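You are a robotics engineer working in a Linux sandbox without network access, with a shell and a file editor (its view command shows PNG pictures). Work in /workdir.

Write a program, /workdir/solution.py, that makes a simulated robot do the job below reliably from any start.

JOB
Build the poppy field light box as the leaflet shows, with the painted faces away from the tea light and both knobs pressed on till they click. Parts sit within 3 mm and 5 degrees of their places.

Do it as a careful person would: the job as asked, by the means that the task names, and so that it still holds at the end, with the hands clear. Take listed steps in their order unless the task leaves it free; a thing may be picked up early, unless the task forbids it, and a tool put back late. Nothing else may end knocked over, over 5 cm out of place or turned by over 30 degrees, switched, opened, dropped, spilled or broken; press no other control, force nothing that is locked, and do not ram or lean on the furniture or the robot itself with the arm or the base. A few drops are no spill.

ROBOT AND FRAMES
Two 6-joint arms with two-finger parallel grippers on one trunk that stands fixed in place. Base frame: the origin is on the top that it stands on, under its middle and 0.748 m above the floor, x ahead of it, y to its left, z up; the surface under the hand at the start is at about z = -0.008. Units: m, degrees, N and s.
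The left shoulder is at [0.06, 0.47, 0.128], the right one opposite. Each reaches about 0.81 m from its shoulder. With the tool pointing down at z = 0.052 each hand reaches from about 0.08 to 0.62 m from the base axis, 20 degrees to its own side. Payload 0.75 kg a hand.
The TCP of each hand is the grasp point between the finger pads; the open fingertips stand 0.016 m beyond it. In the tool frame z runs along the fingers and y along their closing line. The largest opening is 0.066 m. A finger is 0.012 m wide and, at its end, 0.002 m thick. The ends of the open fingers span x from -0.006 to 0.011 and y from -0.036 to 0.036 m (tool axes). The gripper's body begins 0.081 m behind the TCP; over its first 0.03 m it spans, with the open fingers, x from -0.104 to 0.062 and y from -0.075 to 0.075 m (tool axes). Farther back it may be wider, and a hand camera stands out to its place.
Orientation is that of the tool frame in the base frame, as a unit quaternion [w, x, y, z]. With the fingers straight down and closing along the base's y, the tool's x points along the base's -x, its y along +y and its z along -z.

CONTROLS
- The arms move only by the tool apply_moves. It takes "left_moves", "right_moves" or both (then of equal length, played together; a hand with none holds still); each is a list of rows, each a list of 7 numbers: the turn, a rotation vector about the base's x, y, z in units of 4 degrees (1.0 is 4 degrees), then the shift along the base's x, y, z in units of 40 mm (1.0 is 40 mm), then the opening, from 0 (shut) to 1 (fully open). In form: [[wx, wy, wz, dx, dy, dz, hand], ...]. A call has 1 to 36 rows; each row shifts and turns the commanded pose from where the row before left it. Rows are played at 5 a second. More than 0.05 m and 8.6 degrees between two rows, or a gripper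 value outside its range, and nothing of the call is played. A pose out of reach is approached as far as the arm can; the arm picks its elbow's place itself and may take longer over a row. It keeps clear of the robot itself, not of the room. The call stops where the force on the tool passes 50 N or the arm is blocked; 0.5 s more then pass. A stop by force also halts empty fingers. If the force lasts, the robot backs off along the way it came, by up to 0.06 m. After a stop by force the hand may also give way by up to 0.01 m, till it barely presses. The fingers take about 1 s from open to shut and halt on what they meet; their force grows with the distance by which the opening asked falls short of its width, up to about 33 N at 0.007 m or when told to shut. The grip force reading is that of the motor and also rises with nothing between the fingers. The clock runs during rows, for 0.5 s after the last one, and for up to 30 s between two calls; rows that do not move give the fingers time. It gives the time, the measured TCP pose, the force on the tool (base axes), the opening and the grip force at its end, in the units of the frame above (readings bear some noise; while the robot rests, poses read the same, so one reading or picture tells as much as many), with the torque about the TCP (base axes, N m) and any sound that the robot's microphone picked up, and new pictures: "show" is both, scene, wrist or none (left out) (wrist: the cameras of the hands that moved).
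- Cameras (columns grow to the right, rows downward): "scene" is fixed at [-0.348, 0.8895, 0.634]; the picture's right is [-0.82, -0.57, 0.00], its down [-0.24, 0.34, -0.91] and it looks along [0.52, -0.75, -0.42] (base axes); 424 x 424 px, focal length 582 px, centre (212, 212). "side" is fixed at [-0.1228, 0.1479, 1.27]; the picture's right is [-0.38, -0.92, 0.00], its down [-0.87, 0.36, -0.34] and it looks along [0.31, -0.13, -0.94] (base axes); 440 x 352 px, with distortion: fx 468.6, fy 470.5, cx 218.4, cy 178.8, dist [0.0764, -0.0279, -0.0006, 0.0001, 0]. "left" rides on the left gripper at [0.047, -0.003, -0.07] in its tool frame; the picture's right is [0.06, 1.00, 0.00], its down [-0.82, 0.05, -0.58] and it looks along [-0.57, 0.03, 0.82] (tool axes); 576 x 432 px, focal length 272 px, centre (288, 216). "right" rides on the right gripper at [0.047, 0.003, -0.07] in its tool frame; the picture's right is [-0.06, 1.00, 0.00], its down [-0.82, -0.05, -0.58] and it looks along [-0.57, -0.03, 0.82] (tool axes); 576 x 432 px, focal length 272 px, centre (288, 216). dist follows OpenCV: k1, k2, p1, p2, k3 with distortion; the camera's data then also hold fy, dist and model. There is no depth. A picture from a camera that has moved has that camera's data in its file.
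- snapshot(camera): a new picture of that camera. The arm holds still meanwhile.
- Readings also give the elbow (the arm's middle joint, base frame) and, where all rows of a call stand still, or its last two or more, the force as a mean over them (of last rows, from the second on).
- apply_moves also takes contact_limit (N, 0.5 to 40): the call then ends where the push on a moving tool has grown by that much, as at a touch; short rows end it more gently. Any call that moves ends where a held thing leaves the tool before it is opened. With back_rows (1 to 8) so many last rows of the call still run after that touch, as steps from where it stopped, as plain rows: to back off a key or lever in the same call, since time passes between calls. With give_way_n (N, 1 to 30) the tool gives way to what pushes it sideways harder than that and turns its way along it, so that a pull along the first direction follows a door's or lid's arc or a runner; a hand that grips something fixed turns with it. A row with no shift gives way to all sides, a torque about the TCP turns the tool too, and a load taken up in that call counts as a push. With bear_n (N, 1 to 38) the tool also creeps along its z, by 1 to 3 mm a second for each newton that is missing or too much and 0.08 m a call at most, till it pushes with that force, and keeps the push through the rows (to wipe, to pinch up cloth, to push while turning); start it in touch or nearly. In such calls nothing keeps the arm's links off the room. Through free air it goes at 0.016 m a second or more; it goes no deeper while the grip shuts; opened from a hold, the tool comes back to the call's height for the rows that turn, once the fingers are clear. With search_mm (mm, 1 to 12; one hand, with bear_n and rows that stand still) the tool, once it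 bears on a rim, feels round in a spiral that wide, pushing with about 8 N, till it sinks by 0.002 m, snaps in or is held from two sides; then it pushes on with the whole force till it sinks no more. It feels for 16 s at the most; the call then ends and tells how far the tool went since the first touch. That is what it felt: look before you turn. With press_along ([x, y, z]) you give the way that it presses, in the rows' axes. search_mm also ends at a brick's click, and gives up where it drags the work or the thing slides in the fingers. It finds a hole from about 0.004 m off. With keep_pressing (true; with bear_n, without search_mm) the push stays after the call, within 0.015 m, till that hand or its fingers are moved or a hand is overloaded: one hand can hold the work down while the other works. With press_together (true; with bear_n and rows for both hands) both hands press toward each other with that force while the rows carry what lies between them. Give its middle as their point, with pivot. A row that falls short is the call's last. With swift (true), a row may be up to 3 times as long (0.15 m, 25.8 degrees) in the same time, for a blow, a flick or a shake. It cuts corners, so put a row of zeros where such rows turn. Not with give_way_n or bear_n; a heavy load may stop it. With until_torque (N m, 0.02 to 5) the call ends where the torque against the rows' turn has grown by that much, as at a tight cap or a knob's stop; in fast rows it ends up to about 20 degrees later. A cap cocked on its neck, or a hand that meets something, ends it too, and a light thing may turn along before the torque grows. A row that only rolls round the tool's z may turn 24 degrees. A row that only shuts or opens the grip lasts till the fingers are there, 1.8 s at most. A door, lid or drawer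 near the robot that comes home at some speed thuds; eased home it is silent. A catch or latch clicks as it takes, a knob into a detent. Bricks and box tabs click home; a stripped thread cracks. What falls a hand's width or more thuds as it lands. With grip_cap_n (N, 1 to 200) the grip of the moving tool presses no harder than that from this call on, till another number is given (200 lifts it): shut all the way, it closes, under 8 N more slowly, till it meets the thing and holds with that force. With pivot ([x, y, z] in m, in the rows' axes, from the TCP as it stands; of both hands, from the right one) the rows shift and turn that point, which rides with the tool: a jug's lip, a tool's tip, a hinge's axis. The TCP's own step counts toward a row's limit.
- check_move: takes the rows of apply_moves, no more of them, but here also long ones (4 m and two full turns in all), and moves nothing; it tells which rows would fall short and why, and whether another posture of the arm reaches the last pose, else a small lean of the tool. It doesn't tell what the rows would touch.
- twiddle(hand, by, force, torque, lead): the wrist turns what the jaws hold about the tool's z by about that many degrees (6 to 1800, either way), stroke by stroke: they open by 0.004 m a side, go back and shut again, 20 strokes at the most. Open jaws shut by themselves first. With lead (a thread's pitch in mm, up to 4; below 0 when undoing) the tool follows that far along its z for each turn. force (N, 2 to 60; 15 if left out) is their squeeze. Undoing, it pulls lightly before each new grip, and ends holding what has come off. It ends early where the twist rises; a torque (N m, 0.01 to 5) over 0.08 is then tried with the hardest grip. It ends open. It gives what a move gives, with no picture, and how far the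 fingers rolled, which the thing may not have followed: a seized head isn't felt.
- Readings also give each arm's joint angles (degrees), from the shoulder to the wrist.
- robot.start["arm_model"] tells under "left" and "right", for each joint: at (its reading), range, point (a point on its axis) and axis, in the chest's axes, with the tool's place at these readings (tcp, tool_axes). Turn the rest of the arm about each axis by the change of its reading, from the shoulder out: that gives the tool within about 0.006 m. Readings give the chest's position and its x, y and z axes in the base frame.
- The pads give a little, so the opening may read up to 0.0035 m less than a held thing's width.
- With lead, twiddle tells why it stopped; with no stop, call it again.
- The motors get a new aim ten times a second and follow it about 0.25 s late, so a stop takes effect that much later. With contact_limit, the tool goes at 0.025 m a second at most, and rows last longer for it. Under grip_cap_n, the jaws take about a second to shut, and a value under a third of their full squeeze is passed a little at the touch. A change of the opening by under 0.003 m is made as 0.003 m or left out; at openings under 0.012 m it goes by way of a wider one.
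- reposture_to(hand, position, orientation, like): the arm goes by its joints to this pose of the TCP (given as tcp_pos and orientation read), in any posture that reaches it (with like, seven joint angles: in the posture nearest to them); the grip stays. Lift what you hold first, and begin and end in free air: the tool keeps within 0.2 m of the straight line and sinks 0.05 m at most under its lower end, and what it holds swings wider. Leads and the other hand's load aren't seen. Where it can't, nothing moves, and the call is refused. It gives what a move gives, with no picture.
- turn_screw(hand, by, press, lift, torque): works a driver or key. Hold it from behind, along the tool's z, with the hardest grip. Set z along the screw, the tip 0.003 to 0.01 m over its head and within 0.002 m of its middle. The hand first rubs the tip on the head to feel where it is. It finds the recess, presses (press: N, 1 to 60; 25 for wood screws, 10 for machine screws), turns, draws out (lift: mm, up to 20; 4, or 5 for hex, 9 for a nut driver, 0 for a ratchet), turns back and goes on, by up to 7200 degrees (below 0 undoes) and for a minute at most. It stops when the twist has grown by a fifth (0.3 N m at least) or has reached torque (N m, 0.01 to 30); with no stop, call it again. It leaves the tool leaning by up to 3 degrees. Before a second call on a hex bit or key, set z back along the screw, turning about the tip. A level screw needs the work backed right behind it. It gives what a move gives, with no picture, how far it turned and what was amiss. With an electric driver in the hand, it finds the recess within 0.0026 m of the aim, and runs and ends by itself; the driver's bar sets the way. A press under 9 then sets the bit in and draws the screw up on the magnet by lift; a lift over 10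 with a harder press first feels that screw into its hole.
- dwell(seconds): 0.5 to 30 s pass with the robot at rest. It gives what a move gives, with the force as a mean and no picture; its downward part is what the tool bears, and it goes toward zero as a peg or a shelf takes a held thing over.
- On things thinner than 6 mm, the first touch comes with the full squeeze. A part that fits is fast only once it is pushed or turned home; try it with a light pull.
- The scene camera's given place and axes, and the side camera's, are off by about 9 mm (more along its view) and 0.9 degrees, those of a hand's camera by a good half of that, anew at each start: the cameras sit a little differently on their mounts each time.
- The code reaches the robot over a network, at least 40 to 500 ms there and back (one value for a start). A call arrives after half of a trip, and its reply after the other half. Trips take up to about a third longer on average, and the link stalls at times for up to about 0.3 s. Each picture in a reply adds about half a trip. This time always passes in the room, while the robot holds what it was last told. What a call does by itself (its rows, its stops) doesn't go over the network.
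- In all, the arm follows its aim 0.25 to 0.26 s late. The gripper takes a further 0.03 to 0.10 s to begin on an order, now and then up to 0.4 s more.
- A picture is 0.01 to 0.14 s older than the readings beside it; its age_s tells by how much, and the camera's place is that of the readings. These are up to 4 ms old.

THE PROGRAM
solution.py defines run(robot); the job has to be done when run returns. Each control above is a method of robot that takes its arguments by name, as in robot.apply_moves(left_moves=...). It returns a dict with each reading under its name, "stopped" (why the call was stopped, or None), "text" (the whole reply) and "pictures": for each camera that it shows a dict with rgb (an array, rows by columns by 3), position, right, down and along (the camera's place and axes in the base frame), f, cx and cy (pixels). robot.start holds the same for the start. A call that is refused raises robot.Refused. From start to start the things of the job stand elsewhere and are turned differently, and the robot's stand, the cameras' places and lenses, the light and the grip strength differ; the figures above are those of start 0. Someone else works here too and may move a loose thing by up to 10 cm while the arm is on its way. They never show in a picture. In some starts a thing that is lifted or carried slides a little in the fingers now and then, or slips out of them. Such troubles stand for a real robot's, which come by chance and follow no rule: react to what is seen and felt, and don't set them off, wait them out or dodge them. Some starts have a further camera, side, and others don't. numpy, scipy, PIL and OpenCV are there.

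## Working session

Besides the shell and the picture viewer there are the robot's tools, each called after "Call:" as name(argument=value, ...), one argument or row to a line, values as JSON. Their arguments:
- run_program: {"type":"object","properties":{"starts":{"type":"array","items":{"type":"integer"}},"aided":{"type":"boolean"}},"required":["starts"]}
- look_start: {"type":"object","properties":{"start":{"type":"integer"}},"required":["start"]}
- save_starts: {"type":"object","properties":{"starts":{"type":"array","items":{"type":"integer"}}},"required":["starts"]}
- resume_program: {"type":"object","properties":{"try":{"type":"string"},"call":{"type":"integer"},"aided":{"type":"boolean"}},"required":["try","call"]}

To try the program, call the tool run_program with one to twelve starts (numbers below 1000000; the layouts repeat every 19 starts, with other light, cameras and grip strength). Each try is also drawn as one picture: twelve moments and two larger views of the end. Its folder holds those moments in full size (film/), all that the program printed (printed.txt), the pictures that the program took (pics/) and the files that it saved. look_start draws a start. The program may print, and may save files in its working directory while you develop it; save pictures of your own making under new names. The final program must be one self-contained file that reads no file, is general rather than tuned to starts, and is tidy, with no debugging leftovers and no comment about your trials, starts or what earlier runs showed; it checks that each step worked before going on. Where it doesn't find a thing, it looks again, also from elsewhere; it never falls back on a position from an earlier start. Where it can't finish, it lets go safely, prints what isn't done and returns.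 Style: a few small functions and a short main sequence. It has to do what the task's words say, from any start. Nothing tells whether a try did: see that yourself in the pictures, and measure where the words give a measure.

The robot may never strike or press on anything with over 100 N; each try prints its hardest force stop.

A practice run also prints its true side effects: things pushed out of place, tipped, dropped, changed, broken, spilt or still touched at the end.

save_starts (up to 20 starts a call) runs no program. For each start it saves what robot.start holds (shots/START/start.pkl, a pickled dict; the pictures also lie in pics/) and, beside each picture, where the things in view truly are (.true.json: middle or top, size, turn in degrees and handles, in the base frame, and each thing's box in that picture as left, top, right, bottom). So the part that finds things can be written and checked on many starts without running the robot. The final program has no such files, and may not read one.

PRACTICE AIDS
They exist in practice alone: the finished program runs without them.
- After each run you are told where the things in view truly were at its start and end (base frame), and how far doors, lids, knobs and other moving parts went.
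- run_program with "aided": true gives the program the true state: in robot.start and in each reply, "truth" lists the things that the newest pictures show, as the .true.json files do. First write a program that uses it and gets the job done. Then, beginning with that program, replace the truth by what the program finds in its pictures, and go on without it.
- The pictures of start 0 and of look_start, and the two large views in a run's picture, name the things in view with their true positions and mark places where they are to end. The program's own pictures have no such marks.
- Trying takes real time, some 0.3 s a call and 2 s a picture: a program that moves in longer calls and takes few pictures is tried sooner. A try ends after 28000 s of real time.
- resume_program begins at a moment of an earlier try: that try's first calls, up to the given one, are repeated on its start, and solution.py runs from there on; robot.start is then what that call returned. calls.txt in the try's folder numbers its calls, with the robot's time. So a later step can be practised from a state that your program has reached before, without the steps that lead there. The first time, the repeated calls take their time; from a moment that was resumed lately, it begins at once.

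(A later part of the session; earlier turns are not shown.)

```bash
cd /workdir; cat src/e_motion.py src/f_survey.py
```

```text
# ---------------------------------------------------------------- motion

ROOM = np.array([block((-900, 1500), (-1500, 1500), (-500, 0)), block((-400, 40), (-45, 45), (0, 900)),
                 block((-400, 58), (-58, 58), (0, 75)), block((-900, 1500), (-1500, -553), (0, 1500)),
                 block((-900, 1500), (553, 1500), (0, 1500)), block((130, 600), (400, 600), (0, 55)),
                 block((130, 600), (-600, -400), (0, 55))])
CRUISE = 150


def clearance(arm, q, opening, without=(), laden=True, alone=False):
    """The least gap between the arm, in each of the postures q, and everything else."""
    scene, other = arm.scene, arm.other()
    centres, radii = arm.balls(q, opening, laden)
    solids = np.concatenate([scene.solids([arm.load, other.load, *without]), ROOM @ inv(scene.table.pose()), *scene.unseen])
    low, high = centres.reshape(-1, 3).min(0), centres.reshape(-1, 3).max(0)
    nearest = (solids[..., :3] * np.where(solids[..., :3] > 0, low, high)).sum(-1) + solids[..., 3]
    gaps = (distance(centres, solids[nearest.max(1) <= max(80, nearest.max(1).min())]) - radii).min(-1)
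    if alone:
        return gaps
    far_centres, far_radii = other.balls(np.array([other.q, *other.claims]), other.grip)
    far_centres, far_radii = far_centres.reshape(-1, 3), np.tile(far_radii, len(far_centres))
    apart = (cdist(centres.reshape(-1, 3), far_centres) - far_radii).min(1).reshape(centres.shape[:-1])
    return np.minimum(gaps, (apart - radii).min(-1) - 8)


def strain(q):
    """A cost that grows towards the joints' limits, and is infinite beyond them."""
    slack = np.minimum(q - LOWEST, HIGHEST - q)
    cost = (np.maximum(0, 1 - slack / (10, 10, 25, 25, 25, 20)) ** 2).sum(-1) * 2
    return np.where((slack >= 0).all(-1), cost, np.inf)


def route(arm, goal, opening):
    """Postures that lead to the goal clear of everything: two trees grown towards each other, then cut short."""
    ends = np.array([arm.q, goal])
    margin = min(11, clearance(arm, ends, opening).min() - 1.5)
    weights = np.array([1, 1, 0.8, 0.5, 0.5, 0.3])

    def free(a, b):
        return clearance(arm, np.linspace(a, b, int(norm((a - b) * weights) / 1.5) + 2), opening).min() > margin

    trees = [[ends[0]]], [[ends[1]]]
    way = list(ends) if free(*ends) else None
    for attempt in range(0 if way else 700):
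        middle = ends[0] + RNG.uniform(-0.1, 1.1) * (ends[1] - ends[0])
        via = np.clip(middle + RNG.standard_normal(6) * min(30, 6 + attempt / 6) / weights ** 0.5, LOWEST, HIGHEST)
        if clearance(arm, via[None], opening)[0] > margin:
            branches = [min(tree, key=lambda branch: norm((branch[-1] - via) * weights)) for tree in trees]
            reached = [free(branch[-1], via) for branch in branches]
            if all(reached):
                way = branches[0] + [via] + branches[1][::-1]
                break
            for tree, branch in itertools.compress(zip(trees, branches), reached):
                tree.append(branch + [via])
    if way is None:
        raise Trouble(f'no free way for the {arm.side} arm')
    for _ in range(20 * (len(way) > 2)):
        i, j = np.sort(RNG.choice(len(way) - 1, 2, replace=False))
        a, b = [way[k] + RNG.random() * (way[k + 1] - way[k]) for k in (i, j)]
        if free(a, b):
            way = way[:i + 1] + [a, b] + way[j + 1:]
    return np.array(way)


def eased(count):
    return (1 - np.cos(np.linspace(0, np.pi, int(count) + 2)[1:])) / 2


def travel(arm, goal, grip=None):
    way = route(arm, goal, arm.opening if grip is None else max(grip, arm.opening))
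    marks = np.r_[0, np.cumsum(norm(np.diff(way, axis=0) / (2.6, 2.6, 3, 5, 4.5, 5.5), axis=1) + 1e-6)]
    at = eased(marks[-1] * (1.25 if arm.load else 1) + 1) * marks[-1]
    arm.follow(np.stack([np.interp(at, marks, angles) for angles in way.T], 1), grip)


def glide(arm, tool, step=12, grip=None, free=True):
    """Moves the tool along a straight line."""
    start = arm.tool.pose()
    twist = twist_of(inv(start) @ tool)
    shares = eased(max(norm(twist[3:]) / step, np.degrees(norm(twist[:3])) / 3))
    path = arm.solve(start @ pose_of(np.outer(shares, twist)))
    if not (path[:, 2] > LOWEST[2] - 9).all() or abs(np.diff([arm.q, *path], axis=0)).max() > 25:
        raise Trouble(f'out of the {arm.side} arm\'s reach')
    return arm.follow(path, grip, free)


def settle(arm, tool, points, tolerance, rounds=7):
    """Trims the joints till these points of the tool frame are in place, above all sideways. Returns the miss."""
    scale = np.tile((1, 1, 0.25), len(points))
    for attempt in range(rounds + 1):
        now = carry(arm.tool.pose(), points)
        miss = (carry(tool, points) - now) * (1, 1, 0.25)
        if norm(miss, axis=1).max() < tolerance or attempt == rounds:
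            return norm(miss, axis=1).max()
        screws = arm.screws(arm.q + arm.local)
        rows = np.vstack([np.cross(screws[:3].T, point).T + screws[3:] for point in now]) * scale[:, None]
        rows = np.vstack([rows, screws[:3] * 35])
        wanted = np.r_[miss.ravel(), Rotation.from_matrix((tool @ inv(arm.tool.pose()))[:3, :3]).as_rotvec() * 35]
        choices = []
        for used in itertools.product((0, 1), repeat=6):
            step = np.linalg.lstsq(rows * used, wanted, rcond=None)[0]
            choices.append((norm(rows @ step - wanted) ** 2 + (norm(rows * used, axis=0) ** 2).sum() * 0.05 ** 2, step))
        arm.follow([arm.q + min(choices, key=lambda choice: choice[0])[1]])


def rise(arm, height):
    """Raises the tool straight up by that much, or as far as the arm reaches with ease."""
    tools = np.array([shift(z=z) for z in np.linspace(0, max(height, 0), 21)]) @ arm.tool.pose()
    fine = np.isfinite(strain(arm.solve(tools)))
    fine[:3] = True
    glide(arm, tools[np.cumprod(fine).sum() - 1])


def park(arm):
    rest = arm.solve(shift(280, 300 * arm.sign, 270) @ turn(Z, -35 * arm.sign) @ DOWN)
    if abs(rest - arm.q).max() > 6:
        travel(arm, rest, 66)


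def look(arm, target, merit, distances=(190, 300), elevations=(15, 85), count=40, shoot=True):
    """Takes a picture of the target from the place, among many tried, that has the highest merit."""
    bearing, elevation, away, high, flip = RNG.uniform((0, elevations[0], distances[0], -3, 0),
                                                       (360, elevations[1], distances[1], 22, 1.3), (900, 5)).T
    cameras = shift(*target) @ turn(Z, bearing) @ turn(Y, 90 + elevation) @ turn(Z, np.where(flip < 1, 90, -90))
    cameras[:, :3, 3] -= cameras[:, :3, 2] * away[:, None]
    options = arm.solve(cameras @ turn(X, -high) @ inv(arm.camera.local))
    options = options[strain(options) < 1.2][:400]
    if len(options):
        options = options[clearance(arm, options, 66) > 15][:count]
    blank, here, merits = View(arm, arm.robot.start['pictures'][arm.side]), (arm.q, arm.opening), []
    for arm.q in options:
        arm.opening = 66
        merits.append(merit(blank) - norm(arm.q - here[0]) / 400)
    arm.q, arm.opening = here
    for best in np.argsort(merits)[::-1][:3]:
        try:
            travel(arm, options[best], 66)
            return snap(arm) if shoot else None
        except Trouble:
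            continue
    raise Trouble(f'no place for the {arm.side} camera')


# ---------------------------------------------------------------- finding things

PAINTS = {'blue': (35, 70, 135), 'purple': (65, 45, 105), 'yellow': (150, 115, 35), 'red': (130, 40, 50),
          'green': (35, 80, 45)}
PALE = 150, 130, 100
FLAT = spread((0, 0, 0.25), (0.4, 0.4, 0))


class Kit(Scene):
    """The robot and the things of the job."""

    def __init__(self, robot):
        super().__init__()
        self.left, self.right = Arm(self, robot, 'left'), Arm(self, robot, 'right')
        self.base, self.tray = Body(self, 'base', BASE), Body(self, 'parts board', TRAY)
        self.rack, self.leaflet = Body(self, 'panel rack', FULL_RACK), Body(self, 'leaflet', LEAFLET)
        self.light, self.roof = Body(self, 'tea light', LIGHT), Body(self, 'roof', ROOF)
        self.panels = [Body(self, 'panel', PANEL) for _ in SLOTS]
        self.walls = [Body(self, 'side wall', WALL) for _ in range(2)]
        self.knobs = [Body(self, 'knob', KNOB) for _ in range(2)]

    def ground(self, point):
        """The height of the table, or of the parts board's floor, under a point."""
        over = self.tray.known and (abs(carry(inv(self.tray.local), np.array([point]))[0, :2]) < (113, 128)).all()
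        return FLOOR if over else 0


def guesses_for(kit, body, spots, reach):
    """The ways in which a thing may stand or lie around these spots."""
    yaws = {BASE: range(0, 360, 20), LEAFLET: [-90], TRAY: [-100, -80], FULL_RACK: [-100, -80],
            LIGHT: [0], KNOB: [0]}.get(body.shape, range(0, 180, 20))
    rests = [turn(Z, yaw) for yaw in yaws]
    if body.shape is KNOB:
        rests += [turn(Z, yaw) @ shift(-12, 0, 8) @ turn(Y, 83.2) for yaw in range(0, 360, 30)]
    small = body.shape.skin is not None
    return [(kit.table, shift(x, y, kit.ground((x, y, 0)) * small) @ rest,
             spread((0, 0, 9), (reach, reach, 0), inv(rest) @ shift(z=rest[2, 3])))
            for x, y in spots for rest in rests]


def spot(kit, body, view, spots, reach):
    """Searches one picture for a thing, and sets it down on what lies under it."""
    if not locate(body, [view], guesses_for(kit, body, spots, reach)):
        return False
    if body.shape.skin is not None:
        middle = carry(body.local, body.shape.middle[None])[0]
        lift = kit.ground(middle) - round(carry(body.local, body.shape.skin)[:, 2].min() / FLOOR) * FLOOR
        if lift:
            body.known = False
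            return locate(body, [view], [(kit.table, shift(z=lift) @ body.local, spread((0, 0, 3), (5, 5, 0), inv(body.local)))])
    return True


def track(kit, views, bodies):
    """Refits those of the bodies that the pictures show well. Returns the ones that were not in their place."""
    shown = [body for body in bodies if body.known and sum(len(view.edges_of(body)) for view in views) > 30]
    return [body for body in shown if not locate(body, views)]


def find(kit, arm, bodies, centre, size, looks=4):
    """Looks over a region, from a new side each time, till all these things are found."""
    spots = grid(*[(c - s / 2, c + s / 2) for c, s in zip(centre, size)], (0, 0), 110)[:, :2]
    cover = grid(*[(c - s / 2 - 50, c + s / 2 + 50) for c, s in zip(centre, size)], (10, 10), 25)
    fresh = np.ones(len(cover))
    for _ in range(looks):
        view = look(arm, (*centre, 20), lambda view: 12 * fresh @ view.sees(cover) / fresh.sum(), (260, 380), (45, 85))
        fresh[view.sees(cover)] *= 0.4
        track(kit, [view], [kit.base, kit.tray, kit.rack])
        for body in bodies:
            if not body.known:
                spot(kit, body, view, spots, 35)
        if all(body.known for body in bodies):
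            return True
    return False


def study(kit, arm, bodies, **where):
    """One more picture, from where it tells most about these things and about the arm itself."""
    target = carry(bodies[0].pose(), bodies[0].shape.middle[None])[0]
    view = look(arm, target, lambda view: information(view, bodies), **where)
    return view, track(kit, [view], bodies)


def name_panels(kit):
    """Tells the panels apart by the paint on their top bars, and turns each one's -y to its painted face."""
    bars = {side: np.array([(x, 2.2 * side, 95.5) for x in range(-50, 51, 5)]) for side in (-1, 1)}
    references = chroma(np.array([*PAINTS.values(), PALE]))
    seen = {(panel, side): [] for panel in kit.panels for side in bars}
    costs = np.full((5, 2, 5), 9.0)

    def shown(view, panel, side):
        points = carry(panel.pose(), bars[side])
        return points[view.sees(points) & (unit(view.camera.pose()[:3, 3] - points) @ panel.pose()[:3, 1] * side > 0.3)]

    def merit(view):
        return sum(min(len(shown(view, *face)), 12) / 6 for face, colours in seen.items()
                   if len(colours) < 8 and costs[kit.panels.index(face[0])].min() > 1) + sum(
            len(shown(view, panel, -1)) for panel in kit.panels) / 100

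    for _ in range(5):
        view = look(kit.left, kit.rack.pose()[:3, 3] + (0, 0, 80), merit, (190, 290), (25, 65))
        track(kit, [view], [kit.rack, *kit.panels, kit.base])
        for (panel, side), colours in seen.items():
            x, y = np.round(view.pixels(carry(inv(view.camera.pose()), shown(view, panel, side)))).astype(int).T
            colours += list(view.rgb[y, x])
            if len(colours) > 4:
                misses = norm(references - np.median(chroma(np.array(colours)), 0), axis=1)
                costs[kit.panels.index(panel), int(side > 0)] = 9 if misses.argmin() == 5 else misses[:5]
        rows, paints = linear_sum_assignment(costs.min(1))
        if costs.min(1)[rows, paints].max() < 1:
            for panel, paint, cost in zip(kit.panels, paints, costs):
                panel.name = list(PAINTS)[paint] + ' panel'
                panel.hang(kit.rack, panel.local @ turn(Z, 180 * cost[:, paint].argmin()), spread(0.3, 0.3))
            kit.panels = [kit.panels[i] for i in np.argsort(paints)]
            return
    raise Trouble('the panels could not be told apart')


def chroma(colours):
    logs = np.log(colours + 15.0)
    return logs - logs.mean(1, keepdims=True)


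def survey(kit):
    """Finds everything, calibrating both arms on the way."""
    kit.unseen = [[block((60, 520), (-420, 420), (0, 135)), block((400, 700), (-300, 300), (0, 270))]]
    for arm in kit.arms:
        arm.anchor(arm.solve(shift(*np.clip(arm.tool.pose()[:3, 3], (0, -400, 260), (320, 400, 400))) @ DOWN))
        park(arm)
    for arm, body, centre, size in ((kit.right, kit.base, (240, 0), (110, 0)), (kit.right, kit.leaflet, (430, 0), (0, 0)),
                                    (kit.right, kit.tray, (290, -240), (100, 0)), (kit.left, kit.rack, (280, 220), (100, 0))):
        park(arm.other())
        if not find(kit, arm, [body], centre, size):
            raise Trouble(f'the {body.name} was not found')
        for _ in range(2):
            study(kit, arm, [body, kit.base] if body is not kit.base else [body])
    kit.rack.shape = RACK
    for panel, y in zip(kit.panels, SLOTS):
        panel.hang(kit.rack, shift(0, y, FLOOR), spread(0.3, 0.3))
        panel.known = True
    study(kit, kit.left, [kit.base])
    name_panels(kit)
    park(kit.left)
    find(kit, kit.right, [kit.roof, *kit.walls, kit.light, *kit.knobs], kit.tray.local[:2, 3], (110, 110), 3)
    kit.unseen = []
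    park(kit.right)
```

```bash
cd /workdir; cat src/g_job.py src/z_main.py; cat solution.py dev/wrap.py dev/build.sh dev/sim.py dev/dbg.py
```

```text
# ---------------------------------------------------------------- handling

class Handling:
    """How a kind of part is held and fitted."""

    def __init__(self, width, height, depth, entry, sides=(0, 180), offsets=(0,), turns_freely=True, force=200,
                 drop=0.3, tolerance=0.4):
        self.width, self.entry, self.drop, self.tolerance = width, entry, drop, tolerance
        self.sides, self.turns_freely, self.force = np.array(sides), turns_freely, force
        ways = list(itertools.product(offsets, range(-70, 71, 10)))
        self.grasps = turn(Z, self.sides)[:, None] @ np.array(
            [shift(x, 0, height) @ turn(Y, tilt) @ DOWN @ shift(z=depth - TIP) for x, tilt in ways])
        self.costs = np.array([(x / 40) ** 2 for x, _ in ways])
        self.pinch = shift(z=TIP - depth)


ROUND = range(0, 360, 20)
HANDLING = {
    LIGHT: Handling(38, 14, 5, 6, ROUND, force=18, drop=0, tolerance=0.5),
    PANEL: Handling(4, 95, 11, 12, offsets=(0, -20, 20, -40, 40), turns_freely=False, tolerance=0.25),
    WALL: Handling(14, 84.5, 5.5, ROD_TOP - DECK, offsets=(-10, 10, -30, 30), drop=7.5),
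    ROOF: Handling(16, 17, 6, ROD_TOP - WALL_TOP, offsets=(0, -15, 15)),
    KNOB: Handling(20, 16.5, 5.5, ROD_TOP - ROOF_TOP, ROUND, drop=5),
}
BACK, SLACK = shift(z=-55), 16


def holds(arm, part, pose, lift, slack):
    """The cost of each grasp of the part at this pose, with room to back off and to lift; infinite if it fails."""
    how = HANDLING[part.shape]
    tools = pose @ how.grasps
    postures = arm.solve(np.array([tools, shift(z=lift) @ tools, tools @ BACK]))
    tilt = np.degrees(np.arccos(-tools[..., 2, 2].clip(-1, 1)))
    costs = strain(postures[:2]).sum(0) + strain(postures[2]) / 4 + (tilt / 35) ** 2 + how.costs
    costs += np.where(np.isfinite(strain(arm.solve(shift(z=max(lift, CRUISE - pose[2, 3])) @ tools))), 0, 1)
    costs[abs(tools[..., 2, 1]) > 0.2] = np.inf
    able = np.isfinite(costs)
    if able.any():
        gaps = clearance(arm, postures[:, able], how.width + slack, [part], laden=False, alone=True).min(0)
        costs[able] += np.where(gaps > -0.5, np.exp(-gaps / 2) if part.shape is not WALL else np.exp(-gaps / 2) / 4, np.inf)
    return costs


def pickings(arm, part, pose):
    return holds(arm, part, pose, 30, SLACK)


def best_way(part, starts, ends):
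    """The cheapest grasp that suits both poses: its cost, the grasp, and the part's turn at the end."""
    how = HANDLING[part.shape]
    costs = starts + (ends.min(0) if how.turns_freely else ends)
    side, way = np.unravel_index(costs.argmin(), costs.shape)
    end_side = ends[:, way].argmin() if how.turns_freely else side
    return costs[side, way], how.grasps[side, way], turn(Z, how.sides[end_side] - how.sides[side])


def free_spots(kit, part):
    """Places where the part can stand on its own, clear of everything."""
    solids = np.concatenate([kit.solids([part]), ROOM[1:] @ inv(kit.table.pose())])
    spots = [shift(x, y, kit.ground((x, y, 0))) @ turn(Z, yaw) for x, y, _ in grid((100, 420), (-330, 110), (0, 0), 20)
             for yaw in ((0,) if part.shape is KNOB else (0, 45, 90, 135))]
    spots = [(kit.table, pose) for pose in spots]
    if part.shape is KNOB:
        spots += [(kit.roof, shift(x, y, 7)) for x in (-50, 0, 50) for y in (-35, 35)]
    foot = part.shape.skin[part.shape.skin[:, 2] < 20] * (1.1, 1.1, 0) + (0, 0, 0.1)
    foot = np.vstack([foot, foot * (1.25, 1.25, 1) + (0, 0, 1)])
    return [(parent, pose) for parent, pose in spots
            if distance(carry(parent.pose() @ pose, foot), solids).min() > 0
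            and distance(carry(parent.pose() @ pose @ shift(z=16), part.shape.skin), solids).min() > 14]


def plan(kit, part, seat):
    """Chooses the hand, the grasp and the next place: the seat, or a free spot from which the seat is reached."""
    how = HANDLING[part.shape]
    goal = kit.base.pose() @ seat
    starts = {arm: pickings(arm, part, part.pose()) for arm in kit.arms}
    ends = {arm: holds(arm, part, shift(z=how.drop + 3) @ goal, how.entry - how.drop + 8, 6) for arm in kit.arms}
    options = []
    for arm in kit.arms:
        cost, grasp, spin = best_way(part, starts[arm], ends[arm])
        options.append((cost, arm, grasp, kit.base, seat @ spin))
    if min(option[0] for option in options) > 5 and part.shape in (WALL, KNOB):
        spots = free_spots(kit, part)
        ease = [sum(strain(arm.solve(parent.pose() @ pose @ how.grasps)).min().clip(0, 9) for arm in kit.arms
                    if np.isfinite(starts[arm].min()) or np.isfinite(ends[arm].min())) + RNG.random() * 2
                for parent, pose in spots]
        for parent, pose in [spots[i] for i in np.argsort(ease)[:25]]:
            there = {arm: pickings(arm, part, parent.pose() @ pose) for arm in kit.arms}
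            onward = min(best_way(part, there[arm], ends[arm])[0] for arm in kit.arms)
            for arm in kit.arms:
                cost, grasp, spin = best_way(part, starts[arm], there[arm])
                options.append((cost + onward + 2, arm, grasp, parent, pose @ spin))
    cost, *choice = min(options, key=lambda option: option[0])
    if not np.isfinite(cost):
        raise Trouble(f'no way to take the {part.name} to its place')
    return choice


def sliding(part, degrees, mm):
    """The uncertainty of a held part: the pads leave it free to shift and turn between them."""
    pinch = inv(part.local) @ HANDLING[part.shape].pinch
    return spread((0.12 + degrees / 20, degrees, 0.08), (mm, 0.05, mm), pinch)


def search(kit, part):
    """Finds a part that is not where it was last seen."""
    centre = part.pose()[:2, 3] if part.parent else kit.tray.local[:2, 3]
    part.known = False
    arm = kit.left if centre[1] > 60 else kit.right
    park(arm.other())
    if not (find(kit, arm, [part], centre, (110, 110), 3) or find(kit, kit.right, [part], (280, -200), (220, 220), 4)):
        raise Trouble(f'the {part.name} was not found')


def pick(kit, arm, part, grasp):
    how = HANDLING[part.shape]
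    park(arm.other())
    travel(arm, arm.solve(part.pose() @ grasp @ BACK), min(66, how.width + SLACK + 10))
    part.loosen(spread((0.2, 0.2, 1.5), (1.5, 1.5, 0.1)) if part.shape is not KNOB else
                spread((0, 0, 4), (1.5, 1.5, 0), inv(part.pose()) @ shift(*part.pose()[:3, 3])))
    if not locate(part, [snap(arm)]):
        search(kit, part)
        raise Trouble(f'the {part.name} had moved')
    tool = part.pose() @ grasp
    glide(arm, tool @ shift(z=-22), grip=how.width + SLACK)
    settle(arm, tool @ shift(z=-22), how.pinch[None, :3, 3], 1.5, 2)
    glide(arm, tool, 7)
    settle(arm, tool, how.pinch[None, :3, 3], 0.6, 3)
    arm.squeeze(0, grip_cap_n=how.force)
    if not -4.5 < arm.opening - how.width < 2.5 or arm.opening < 0.8:
        let_go(arm, part)
        raise Trouble(f'the {part.name} was missed')
    held = inv(grasp)
    held[[X, Z], 3] = part.pose_in(arm.tool)[[X, Z], 3]
    part.hang(arm.tool, held, spread((1, 2, 0.6), (1.5, 0.6, 1.5), inv(held) @ how.pinch))
    arm.load = part
    glide(arm, shift(z=16) @ arm.tool.pose(), 4)
    rise(arm, CRUISE - part.pose()[2, 3])


def let_go(arm, part):
    arm.squeeze(HANDLING[part.shape].width + 7)
    arm.load = None
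    glide(arm, arm.tool.pose() @ shift(z=-25), 6)
    glide(arm, arm.tool.pose() @ shift(z=-30))


def watch(kit, arm, part, place, heights):
    """Brings the other hand's camera to where it best sees the held part on its way down to the place."""
    postures = arm.solve(np.array([shift(z=z) @ place for z in heights]) @ inv(part.local))
    here, saved = arm.q, kit.save()
    part.loosen(sliding(part, 3, 3))
    kit.base.loosen(FLAT)

    def merit(view):
        total = 0
        for arm.q in postures[[0, -1]]:
            total += information(view, [part, kit.base]) / 2
        arm.q = here
        return total

    arm.claims = list(postures)
    try:
        look(arm.other(), carry(place, np.array([(0, 0, heights[-1] / 2 + 15)]))[0], merit, (170, 300), (8, 50), shoot=False)
    finally:
        arm.claims = []
        kit.restore(saved)


def measure(kit, arm, part, own=True):
    """Updates the poses of the held part and of the base."""
    views = [snap(each) for each in (arm.other(), arm)[:1 + own]]
    saved = kit.save()
    for degrees, mm in (2.5, 2), (10, 6):
        part.loosen(sliding(part, degrees, mm))
        if locate(part, views, need=0.6):
            break
    else:
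        kit.restore(saved)
        raise Trouble(f'the {part.name} is not seen in the hand')
    for scale in 1, 100:
        kit.base.loosen(FLAT * scale)
        if locate(kit.base, views, need=0.6):
            return
    raise Trouble('the base is not where it was')


def offset(part, place):
    """How far the part is from the place: the largest sideways miss of its skin, and its height."""
    pose = inv(place) @ part.pose()
    if part.shape in (LIGHT, KNOB):
        pose = pose @ turn(Z, -heading(pose))
    misses = carry(pose, part.shape.skin) - part.shape.skin
    return norm(misses[:, :2], axis=1).max(), misses[:, 2].max()


def lower(kit, arm, part, parent, seat, height, tolerance=None, step=8):
    """Brings the held part to that height over its seat. Returns by how much it stays higher."""
    tool = shift(z=height) @ parent.pose() @ seat @ inv(part.local)
    glide(arm, tool, step, free=tolerance is not None)
    if tolerance:
        settle(arm, tool, feet(part), tolerance)
    return part.pose()[2, 3] - (parent.pose() @ seat)[2, 3] - height


def feet(part):
    reach = part.shape.skin[:, 0].max() * (part.shape not in (LIGHT, KNOB))
    return carry(part.local, np.array([(-reach, 0, 0), (reach, 0, 0)]))


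def fit(kit, arm, part, parent, seat):
    """Lowers the held part into its seat on the base, or onto a free spot, and lets go."""
    how, seating = HANDLING[part.shape], parent is kit.base
    entry, drop = (how.entry, how.drop) if seating else (3, 0.3)
    place = parent.pose() @ seat
    heights = np.linspace(entry + 8, max(entry + 20, CRUISE - place[2, 3]), 12)
    top = heights[np.isfinite(strain(arm.solve(np.array([shift(z=z) @ place for z in heights]) @ inv(part.local))))].max(initial=entry + 8)
    travel(arm, arm.solve(shift(z=top) @ place @ inv(part.local)))
    watch(kit, arm, part, place, np.linspace(drop, top, 6))
    measure(kit, arm, part, own=False)
    for attempt in range(4):
        lower(kit, arm, part, parent, seat, entry + 5, 1)
        measure(kit, arm, part)
        lower(kit, arm, part, parent, seat, entry + 2.5, how.tolerance)
        stuck = lower(kit, arm, part, parent, seat, max(drop, entry - 5), step=3) > 2.5
        if not stuck and entry > 40:
            for height in np.linspace(entry - 20, drop + 8, 4):
                lower(kit, arm, part, parent, seat, height, 0.8)
            measure(kit, arm, part, own=False)
            lower(kit, arm, part, parent, seat, drop + 5, how.tolerance)
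        if not stuck:
            lower(kit, arm, part, parent, seat, drop, step=4)
            measure(kit, arm, part, own=False)
            aside, above = offset(part, parent.pose() @ seat)
            if aside < 3.5 and above < drop + 3:
                break
        glide(arm, shift(z=entry + 6 - (part.pose()[2, 3] - place[2, 3])) @ arm.tool.pose(), 6)
    else:
        raise Trouble(f'the {part.name} does not go in')
    part.hang(parent, seat, spread(0.7, (0.7, 0.7, 2)))
    let_go(arm, part)


def install(kit, part, seat):
    for attempt in range(6):
        try:
            if not part.known:
                search(kit, part)
            arm, grasp, parent, place = plan(kit, part, seat)
            pick(kit, arm, part, grasp)
            fit(kit, arm, part, parent, place)
            locate(part, [snap(arm.other())])
            park(arm)
            if parent is kit.base:
                return
        except Trouble:
            if any(arm.load for arm in kit.arms):
                raise
    raise Trouble(f'the {part.name} is not in its place')


def steps(kit):
    yield kit.light, shift(0, 54, 10)
    for k, panel in enumerate(kit.panels):
        yield panel, shift(0, ROD_Y + 40 - 20 * k, DECK - 12)
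    sides = sorted((-ROD_X, ROD_X), key=lambda x: -(kit.base.pose() @ (x, ROD_Y, 0, 1))[1])
    for wall, x in zip(sorted(kit.walls, key=lambda wall: -wall.local[1, 3]), sides):
        yield wall, shift(x, ROD_Y, DECK) @ turn(Z, 90)
    yield kit.roof, shift(0, ROD_Y, WALL_TOP)
    for knob, x in zip(kit.knobs, sides):
        yield knob, shift(x, ROD_Y, ROOF_TOP)


def run(robot):
    kit = Kit(robot)
    survey(kit)
import sys; sys.path.insert(0,'/workdir/dev')
from wrap import *
def run(robot):
    R=setup(robot)
    try:
        kit=Kit(R)
        try: prog.survey(kit)
        finally:
            dump(f'state{R.n}.pkl',kit)
            for b in kit.things(): out(dbg.say(b))
            for a in kit.arms: out(a.local,a.sag,a.play)
    except Exception: out(traceback.format_exc(),show=True)
    finish()
"""dev wrapper: logs calls and the state at each picture"""
import sys,time,pickle,traceback,importlib,os
sys.path.insert(0,'/workdir/dev')
import numpy as np, prog, dbg
from prog import *
T0=time.time(); C0=time.process_time()
class Log:
    def __init__(s,robot): s._r=robot; s.start=robot.start; s.Refused=robot.Refused; s.n=0; s.clock=0; s.pics=0
    def __getattr__(s,name):
        if name.startswith('_'): raise AttributeError(name)
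        f=getattr(s._r,name)
        def g(**kw):
            o=f(**kw); s.n+=1; s.clock=o.get('clock',s.clock); s.pics+=name=='snapshot'
            extra=[l for l in o['text'].split('\n') if l and not l.startswith(('left','right','clock','chest','hardest','stops so'))] if name!='snapshot' else []
            if extra: out('   !',s.n,extra)
            CALLS.append((s.n,name,kw,{k:v for k,v in o.items() if k!='pictures'})); return o
        return g
CALLS=[]; R=None; F=None; EV=[0]
def out(*a,show=False):
    print(*a,file=F,flush=True)
    if show: print(*a)
class Pk(pickle.Pickler):
    def persistent_id(s,o):
        if isinstance(o,Log): return 'robot'
        if isinstance(o,Shape): return next(k for k,v in vars(prog).items() if v is o)
class Un(pickle.Unpickler):
    robot=None
    def persistent_load(s,k): return s.robot if k=='robot' else getattr(prog,k)
def dump(fn,o):
    with open(fn,'wb') as f: Pk(f).dump(o)
def load(fn,robot=None):
    u=Un(open(fn,'rb')); u.robot=robot; return u.load()
prog.View.__getstate__=lambda s:{**s.__dict__,'cache':{},'rgb':s.rgb.astype(np.uint8)}
prog.View.__setstate__=lambda s,d:s.__dict__.update(d,rgb=np.float32(d['rgb']))
def hook(name,after=None,before=None):
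    f=getattr(prog,name)
    def g(*a,**k):
        x=before(*a,**k) if before else None
        r=f(*a,**k)
        if after: after(r,x,*a,**k)
        return r
    setattr(prog,name,g)
def b_locate(body,views,guesses=None,*a,**k):
    EV[0]+=1; dump(f'ev{EV[0]:03d}.pkl',(body,views,guesses,a,k)); return time.process_time()
def a_locate(r,t,body,views,guesses=None,*a,**k):
    out(f'  ev{EV[0]:03d} c{R.n}','+'.join(v.arm.side[0] for v in views),'G%d'%len(guesses) if guesses else '','ok ' if r else 'BAD',dbg.say(body,body.parent),'on',body.parent and body.parent.name,'n',[len(v.edges_of(body)) for v in views],f'{time.process_time()-t:.1f}s')
def setup(robot):
    global R,F
    R=Log(robot); F=open('dev.txt','w')
    hook('locate',a_locate,b_locate)
    hook('settle',lambda r,n,*a,**k: out(f'  settle {r:.2f} in {R.n-n}'),lambda *a,**k:R.n)
    hook('travel',lambda r,x,arm,goal,*a,**k: out(f'  travel c{R.n}',arm.side,arm.q.round(0),'err',(arm.q-goal).round(1)))
    ini=Trouble.__init__
    Trouble.__init__=lambda s,m:(out('  TROUBLE',R.n,m),ini(s,m))[0]
    return R
def finish():
    pickle.dump(CALLS,open('calls.pkl','wb')); out(f'calls {R.n} pics {R.pics} sim {R.clock:.0f} real {time.time()-T0:.0f} cpu {time.process_time()-C0:.0f}',show=True)
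#!/bin/bash
cd /workdir/src && cat [a-z]_*.py > /workdir/dev/prog.py
"""kinematic dry run of the planner on the true layouts"""
from dbg import *
import json,sys,time,glob
def make(n):
    class R:
        start=pickle.load(open(f'/workdir/shots/{n}/start.pkl','rb'))
        def snapshot(s,camera): return s.start
    kit=Kit(R()); T={}
    for f in glob.glob(f'/workdir/shots/{n}/pics/*.true.json'):
        for t in json.load(open(f))['things']: T[t['name'],tuple(t['centre'])]=t
    T=list(T.values()); z0=[t for t in T if t['name']=='grooved base'][0]['foot_top_z'][0]*1000; kit.table.local=shift(z=z0)
    def get(name): return [t for t in T if name in t['name']]
    def P(t,z): return shift(t['centre'][0]*1000,t['centre'][1]*1000,z)@turn(Z,t['yaw'])
    def put(b,p,par=None): b.hang(par or kit.table,p,spread(.1,.3)); b.known=True
    put(kit.base,P(get('grooved')[0],0)); put(kit.tray,P(get('case parts')[0],0)); put(kit.rack,P(get('cut-out')[0],0)); kit.rack.shape=RACK
    put(kit.leaflet,P(get('leaflet')[0],0)@shift(y=-96.5)); put(kit.light,P(get('tea light')[0],6)); put(kit.roof,P(get('roof')[0],6))
    for b,c in zip(kit.panels,PAINTS): put(b,inv(kit.rack.local)@P(get(c+' ')[-1] if c!='yellow' else get('wheat')[0],6),kit.rack); b.name=c
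    for b,t in zip(kit.walls,get('side wall')): put(b,P(t,6)@turn(Z,90))
    for b,t in zip(kit.knobs,get('knob')): put(b,P(t,6) if t['tilt']<40 else P(t,6)@shift(-12,0,8)@turn(Y,83.2))
    for a in kit.arms: a.q=a.solve(shift(280,300*a.sign,270)@turn(Z,-35*a.sign)@DOWN); kit.covariance[a.slot]*=.01; kit.covariance[a.camera.slot]*=.01
    return kit
def follow(s,path,grip=None,free=True):
    assert np.isfinite(path).all(); s.q=path[-1]
    if grip is not None: s.grip=s.opening=grip
def squeeze(s,grip,**k): s.grip=grip; s.opening=grip if grip else HANDLING[CUR[0].shape].width
Arm.follow=follow; Arm.squeeze=squeeze; CUR=[0]
def loc(body,views,*a,**k):
    N.append(sum(len(v.edges_of(body)) for v in views)); return True
prog.locate=loc; N=[]
P0=prog.plan
def plan_(kit,part,seat):
    t=time.time(); r=P0(kit,part,seat); arm,g,par,pl=r; a=(part.pose()@g)[2,2]; b=(par.pose()@pl@g)[2,2]
    print(f"{part.name[:4]}:{arm.side[0]}{np.degrees(np.arccos(-a*.99999)):.0f}/{np.degrees(np.arccos(-b*.99999)):.0f}"+('' if par is kit.base else '>'+str(pl[:2,3].round().astype(int))),end=' ',flush=True); return r
prog.plan=plan_
ini=Trouble.__init__; Trouble.__init__=lambda s,m:(print('[',m,']',end=' '),ini(s,m))[0]
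if __name__=='__main__':
  for n in map(int,sys.argv[1:]):
    kit=make(n); t=time.time(); print(n,end=': ')
    try:
        for part,seat in steps(kit):
            CUR[0]=part; install(kit,part,seat)
    except Trouble as e: print('FAILED',end='')
    print(f'{time.time()-t:.0f}s')
import numpy as np, cv2, pickle
import prog
from prog import *
np.set_printoptions(linewidth=200,suppress=True,precision=2)
def overlay(view,bodies=None,sc=2,crop=None,gamma=1):
    sc_=sc; im=(255*(view.rgb/255)**gamma).astype(np.uint8)[:,:,::-1]; im=cv2.resize(im,None,fx=sc,fy=sc,interpolation=cv2.INTER_CUBIC)
    scene=view.arm.scene
    for b in bodies or scene.things():
        rows=view.edges_of(b)
        if not len(rows): continue
        u,n,_=view.slopes(b.pose_in(view.camera),rows); gap,st=view.nearest_edges(u,n,1.5)
        for p,g,s in zip(u,gap,st):
            col=(0,255,0) if s>3 and abs(g)<.8 else (0,0,255) if s>3 else (255,0,255)
            cv2.circle(im,tuple(np.round((p+.5)*sc*16-8).astype(int)),int(11+3*sc),col,-1,cv2.LINE_AA,4)
    if crop is not None:
        c=view.pixels(carry(crop[0].pose_in(view.camera),crop[0].shape.middle[None]))[0].clip(0,view.size); h=int(crop[1]*sc)
        im=np.pad(im,((h,h),(h,h),(0,0))); x,y=(c*sc).astype(int); im=im[y:y+2*h,x:x+2*h]
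    return im[::-1,::-1].copy()
def montage(ims,fn='m.png',cols=3,sc=1):
    H=max(i.shape[0] for i in ims); W=max(i.shape[1] for i in ims); ims=[np.pad(i,((0,H-i.shape[0]),(0,W-i.shape[1]),(0,0))) for i in ims]
    while len(ims)%cols: ims.append(ims[0]*0)
    im=np.vstack([np.hstack(ims[i:i+cols]) for i in range(0,len(ims),cols)])
    cv2.imwrite(fn,im if sc==1 else cv2.resize(im,None,fx=sc,fy=sc,interpolation=cv2.INTER_AREA))
def say(b,ref=None):
    T=b.pose() if ref is None else b.pose_in(ref); return f"{b.name} {T[:3,3].round(1)} yaw {heading(T):.1f} tilt {np.degrees(np.arccos(min(1,T[2,2]))):.1f} match {getattr(b,'match',0):.2f}"
```

```bash
cd /workdir; cat dev/survey.txt | cut -c1-260 | head -60; ls runs; ls runs/* | head -60; ls start0/pics
```

```text
== start 0 L [0.3842, 0.1609, 0.2059] R [0.3233, -0.1417, 0.2534] [('scene', [-0.35, 0.89, 0.63], 582.5, (424, 424)), ('side', [-0.12, 0.15, 1.27], 468.6, (352, 440))]
    blue sky panel [0.222, 0.224, 0.048] [0.14, 0.004, 0.1] -85.0 0 [-0.002, 0.098]
    case parts board [0.293, -0.215, 0.0] [0.23, 0.26, 0.016] -88.0 0 [-0.008, 0.008]
    case roof [0.225, -0.217, 0.01] [0.184, 0.108, 0.025] -88.0 0 [-0.002, 0.023]
    cut-out board [0.258, 0.227, 0.001] [0.18, 0.2, 0.018] -85.0 0 [-0.008, 0.01]
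    dark wooden knob [0.33, -0.295, 0.01] [0.02, 0.02, 0.025] -88.0 0 [-0.002, 0.023]
    dark wooden knob [0.353, -0.217, 0.007] [0.02, 0.02, 0.025] 97.0 83 [-0.004, 0.019]
    electric tea light [0.389, -0.266, 0.016] [0.038, 0.038, 0.037] -88.0 0 [-0.002, 0.035]
    green grass panel [0.294, 0.231, 0.048] [0.14, 0.004, 0.1] -85.0 0 [-0.002, 0.098]
    grooved base [0.262, 0.016, 0.055] [0.184, 0.158, 0.126] -85.0 0 [-0.008, 0.118]
    light box leaflet [0.532, 0.031, 0.124] [0.42, 0.193, 0.265] -89.0 0 [-0.008, 0.257]
    purple hill panel [0.258, 0.227, 0.048] [0.14, 0.004, 0.1] -85.0 0 [-0.002, 0.098]
    red poppy panel [0.186, 0.221, 0.048] [0.14, 0.004, 0.1] -85.0 0 [-0.002, 0.098]
    side wall [0.358, -0.13, 0.042] [0.014, 0.104, 0.089] -88.0 0 [-0.002, 0.086]
    side wall [0.36, -0.182, 0.042] [0.014, 0.104, 0.089] -88.0 0 [-0.002, 0.086]
    yellow t-shirt [0.343, 0.463, 0.014] None None None None
    yellow wheat panel [0.33, 0.234, 0.048] [0.14, 0.004, 0.1] -85.0 0 [-0.002, 0.098]
== start 1 L [0.285, 0.0449, 0.2639] R [0.3225, -0.2637, 0.2437] [('scene', [-0.06, -0.01, 0.97], 494.4, (424, 424)), ('side', [-0.43, 0.96, 1.26], 468.6, (352, 440))]
    blue sky panel [0.246, 0.22, 0.046] [0.14, 0.004, 0.1] -97.0 0 [-0.004, 0.096]
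    case parts board [0.239, -0.24, -0.002] [0.23, 0.26, 0.016] -97.0 0 [-0.01, 0.006]
    case roof [0.171, -0.232, 0.009] [0.184, 0.108, 0.025] -97.0 0 [-0.004, 0.021]
    cut-out board [0.281, 0.215, -0.001] [0.18, 0.2, 0.018] -97.0 0 [-0.01, 0.008]
    dark wooden knob [0.251, -0.263, 0.006] [0.02, 0.02, 0.025] 105.0 83 [-0.006, 0.017]
    dark wooden knob [0.263, -0.325, 0.009] [0.02, 0.02, 0.025] -97.0 0 [-0.004, 0.021]
    electric tea light [0.326, -0.306, 0.015] [0.038, 0.038, 0.037] -97.0 0 [-0.004, 0.033]
    green grass panel [0.317, 0.211, 0.046] [0.14, 0.004, 0.1] -97.0 0 [-0.004, 0.096]
    grooved base [0.19, 0.002, 0.053] [0.184, 0.158, 0.126] -97.0 0 [-0.01, 0.116]
    light box leaflet [0.513, -0.006, 0.123] [0.42, 0.193, 0.265] -97.0 0 [-0.01, 0.255]
    napkin [0.309, -0.461, 0.018] None None None None
    purple hill panel [0.281, 0.215, 0.046] [0.14, 0.004, 0.1] -97.0 0 [-0.004, 0.096]
    red poppy panel [0.21, 0.224, 0.046] [0.14, 0.004, 0.1] -97.0 0 [-0.004, 0.096]
    side wall [0.31, -0.218, 0.04] [0.014, 0.104, 0.089] -97.0 0 [-0.004, 0.085]
    side wall [0.316, -0.166, 0.04] [0.014, 0.104, 0.089] -97.0 0 [-0.004, 0.085]
    yellow wheat panel [0.353, 0.206, 0.046] [0.14, 0.004, 0.1] -97.0 0 [-0.004, 0.096]
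== start 2 L [0.3502, 0.0419, 0.2119] R [0.2985, -0.189, 0.304] [('scene', [-0.27, 0.55, 0.35], 485.3, (424, 424)), ('side', [0.04, -0.09, 0.96], 467.3, (352, 440))]
    blue sky panel [0.285, 0.181, 0.054] [0.14, 0.004, 0.1] -98.0 0 [0.004, 0.104]
    case parts board [0.288, -0.264, 0.006] [0.23, 0.26, 0.016] -96.0 0 [-0.002, 0.014]
    case roof [0.22, -0.256, 0.016] [0.184, 0.108, 0.025] -96.0 0 [0.004, 0.029]
    cut-out board [0.321, 0.176, 0.007] [0.18, 0.2, 0.018] -98.0 0 [-0.002, 0.016]
    dark wooden knob [0.305, -0.311, 0.013] [0.02, 0.02, 0.025] -173.0 83 [0.002, 0.025]
    dark wooden knob [0.312, -0.349, 0.016] [0.02, 0.02, 0.025] -96.0 0 [0.004, 0.029]
    electric tea light [0.358, -0.299, 0.022] [0.038, 0.038, 0.037] -61.0 0 [0.004, 0.041]
    green grass panel [0.356, 0.171, 0.054] [0.14, 0.004, 0.1] -98.0 0 [0.004, 0.104]
    grooved base [0.262, -0.038, 0.061] [0.184, 0.158, 0.126] 0.0 0 [-0.002, 0.124]
    light box leaflet [0.56, -0.046, 0.13] [0.42, 0.193, 0.265] -95.0 0 [-0.002, 0.263]
    purple hill panel [0.321, 0.176, 0.054] [0.14, 0.004, 0.1] -98.0 0 [0.004, 0.104]
    red poppy panel [0.249, 0.186, 0.054] [0.14, 0.004, 0.1] -98.0 0 [0.004, 0.104]
    side wall [0.359, -0.242, 0.048] [0.014, 0.104, 0.089] -96.0 0 [0.004, 0.092]
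    side wall [0.365, -0.19, 0.048] [0.014, 0.104, 0.089] -96.0 0 [0.004, 0.092]
    yellow t-shirt [0.437, 0.399, 0.02] None None None None
    yellow wheat panel [0.392, 0.166, 0.054] [0.14, 0.004, 0.1] -98.0 0 [0.004, 0.104]
== start 3 L [0.338, 0.0991, 0.2128] R [0.3539, -0.2216, 0.2455] [('scene', [-0.09, -0.0, 0.64], 215.6, (424, 424)), ('side', [-0.09, 0.01, 0.96], 468.6, (352, 440))]
    blue sky panel [0.21, 0.202, 0.054] [0.14, 0.004, 0.1] -89.0 0 [0.004, 0.104]
    case parts board [0.276, -0.249, 0.006] [0.23, 0.26, 0.016] -89.0 0 [-0.002, 0.014]
    case roof [0.208, -0.25, 0.016] [0.184, 0.108, 0.025] -89.0 0 [0.004, 0.029]
    cut-out board [0.246, 0.203, 0.007] [0.18, 0.2, 0.018] -89.0 0 [-0.002, 0.016]
    dark wooden knob [0.311, -0.276, 0.016] [0.02, 0.02, 0.025] -89.0 0 [0.004, 0.029]
    dark wooden knob [0.312, -0.33, 0.016] [0.02, 0.02, 0.025] -89.0 0 [0.004, 0.029]
    electric tea light [0.371, -0.302, 0.022] [0.038, 0.038, 0.037] -89.0 0 [0.004, 0.041]
    green grass panel [0.282, 0.203, 0.054] [0.14, 0.004, 0.1] -89.0 0 [0.004, 0.104]
002_start1
003_start0
004_start0
005_start0
006_start2
006_start5
006_start7
runs/002_start1:
pics

runs/003_start0:
calls.txt
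film
film.png
pics
printed.txt
solution.py

runs/004_start0:
calls.txt
film
film.png
log.pkl
pics
printed.txt
solution.py

runs/005_start0:
calls.txt
film
film.png
log.pkl
pics
printed.txt
solution.py

runs/006_start2:
calls.pkl
calls.txt
dev.txt
ev001.pkl
ev002.pkl
ev003.pkl
ev004.pkl
ev005.pkl
ev006.pkl
ev007.pkl
ev008.pkl
ev009.pkl
ev010.pkl
ev011.pkl
ev012.pkl
ev013.pkl
ev014.pkl
ev015.pkl
ev016.pkl
ev017.pkl
ev018.pkl
ev019.pkl
ev020.pkl
ev021.pkl
ev022.pkl
ev023.pkl
ev024.pkl
ev025.pkl
ev026.pkl
ev027.pkl
000_left.json
000_left.png
000_right.json
000_right.png
000_scene.json
000_scene.png
000_side.json
000_side.png
```

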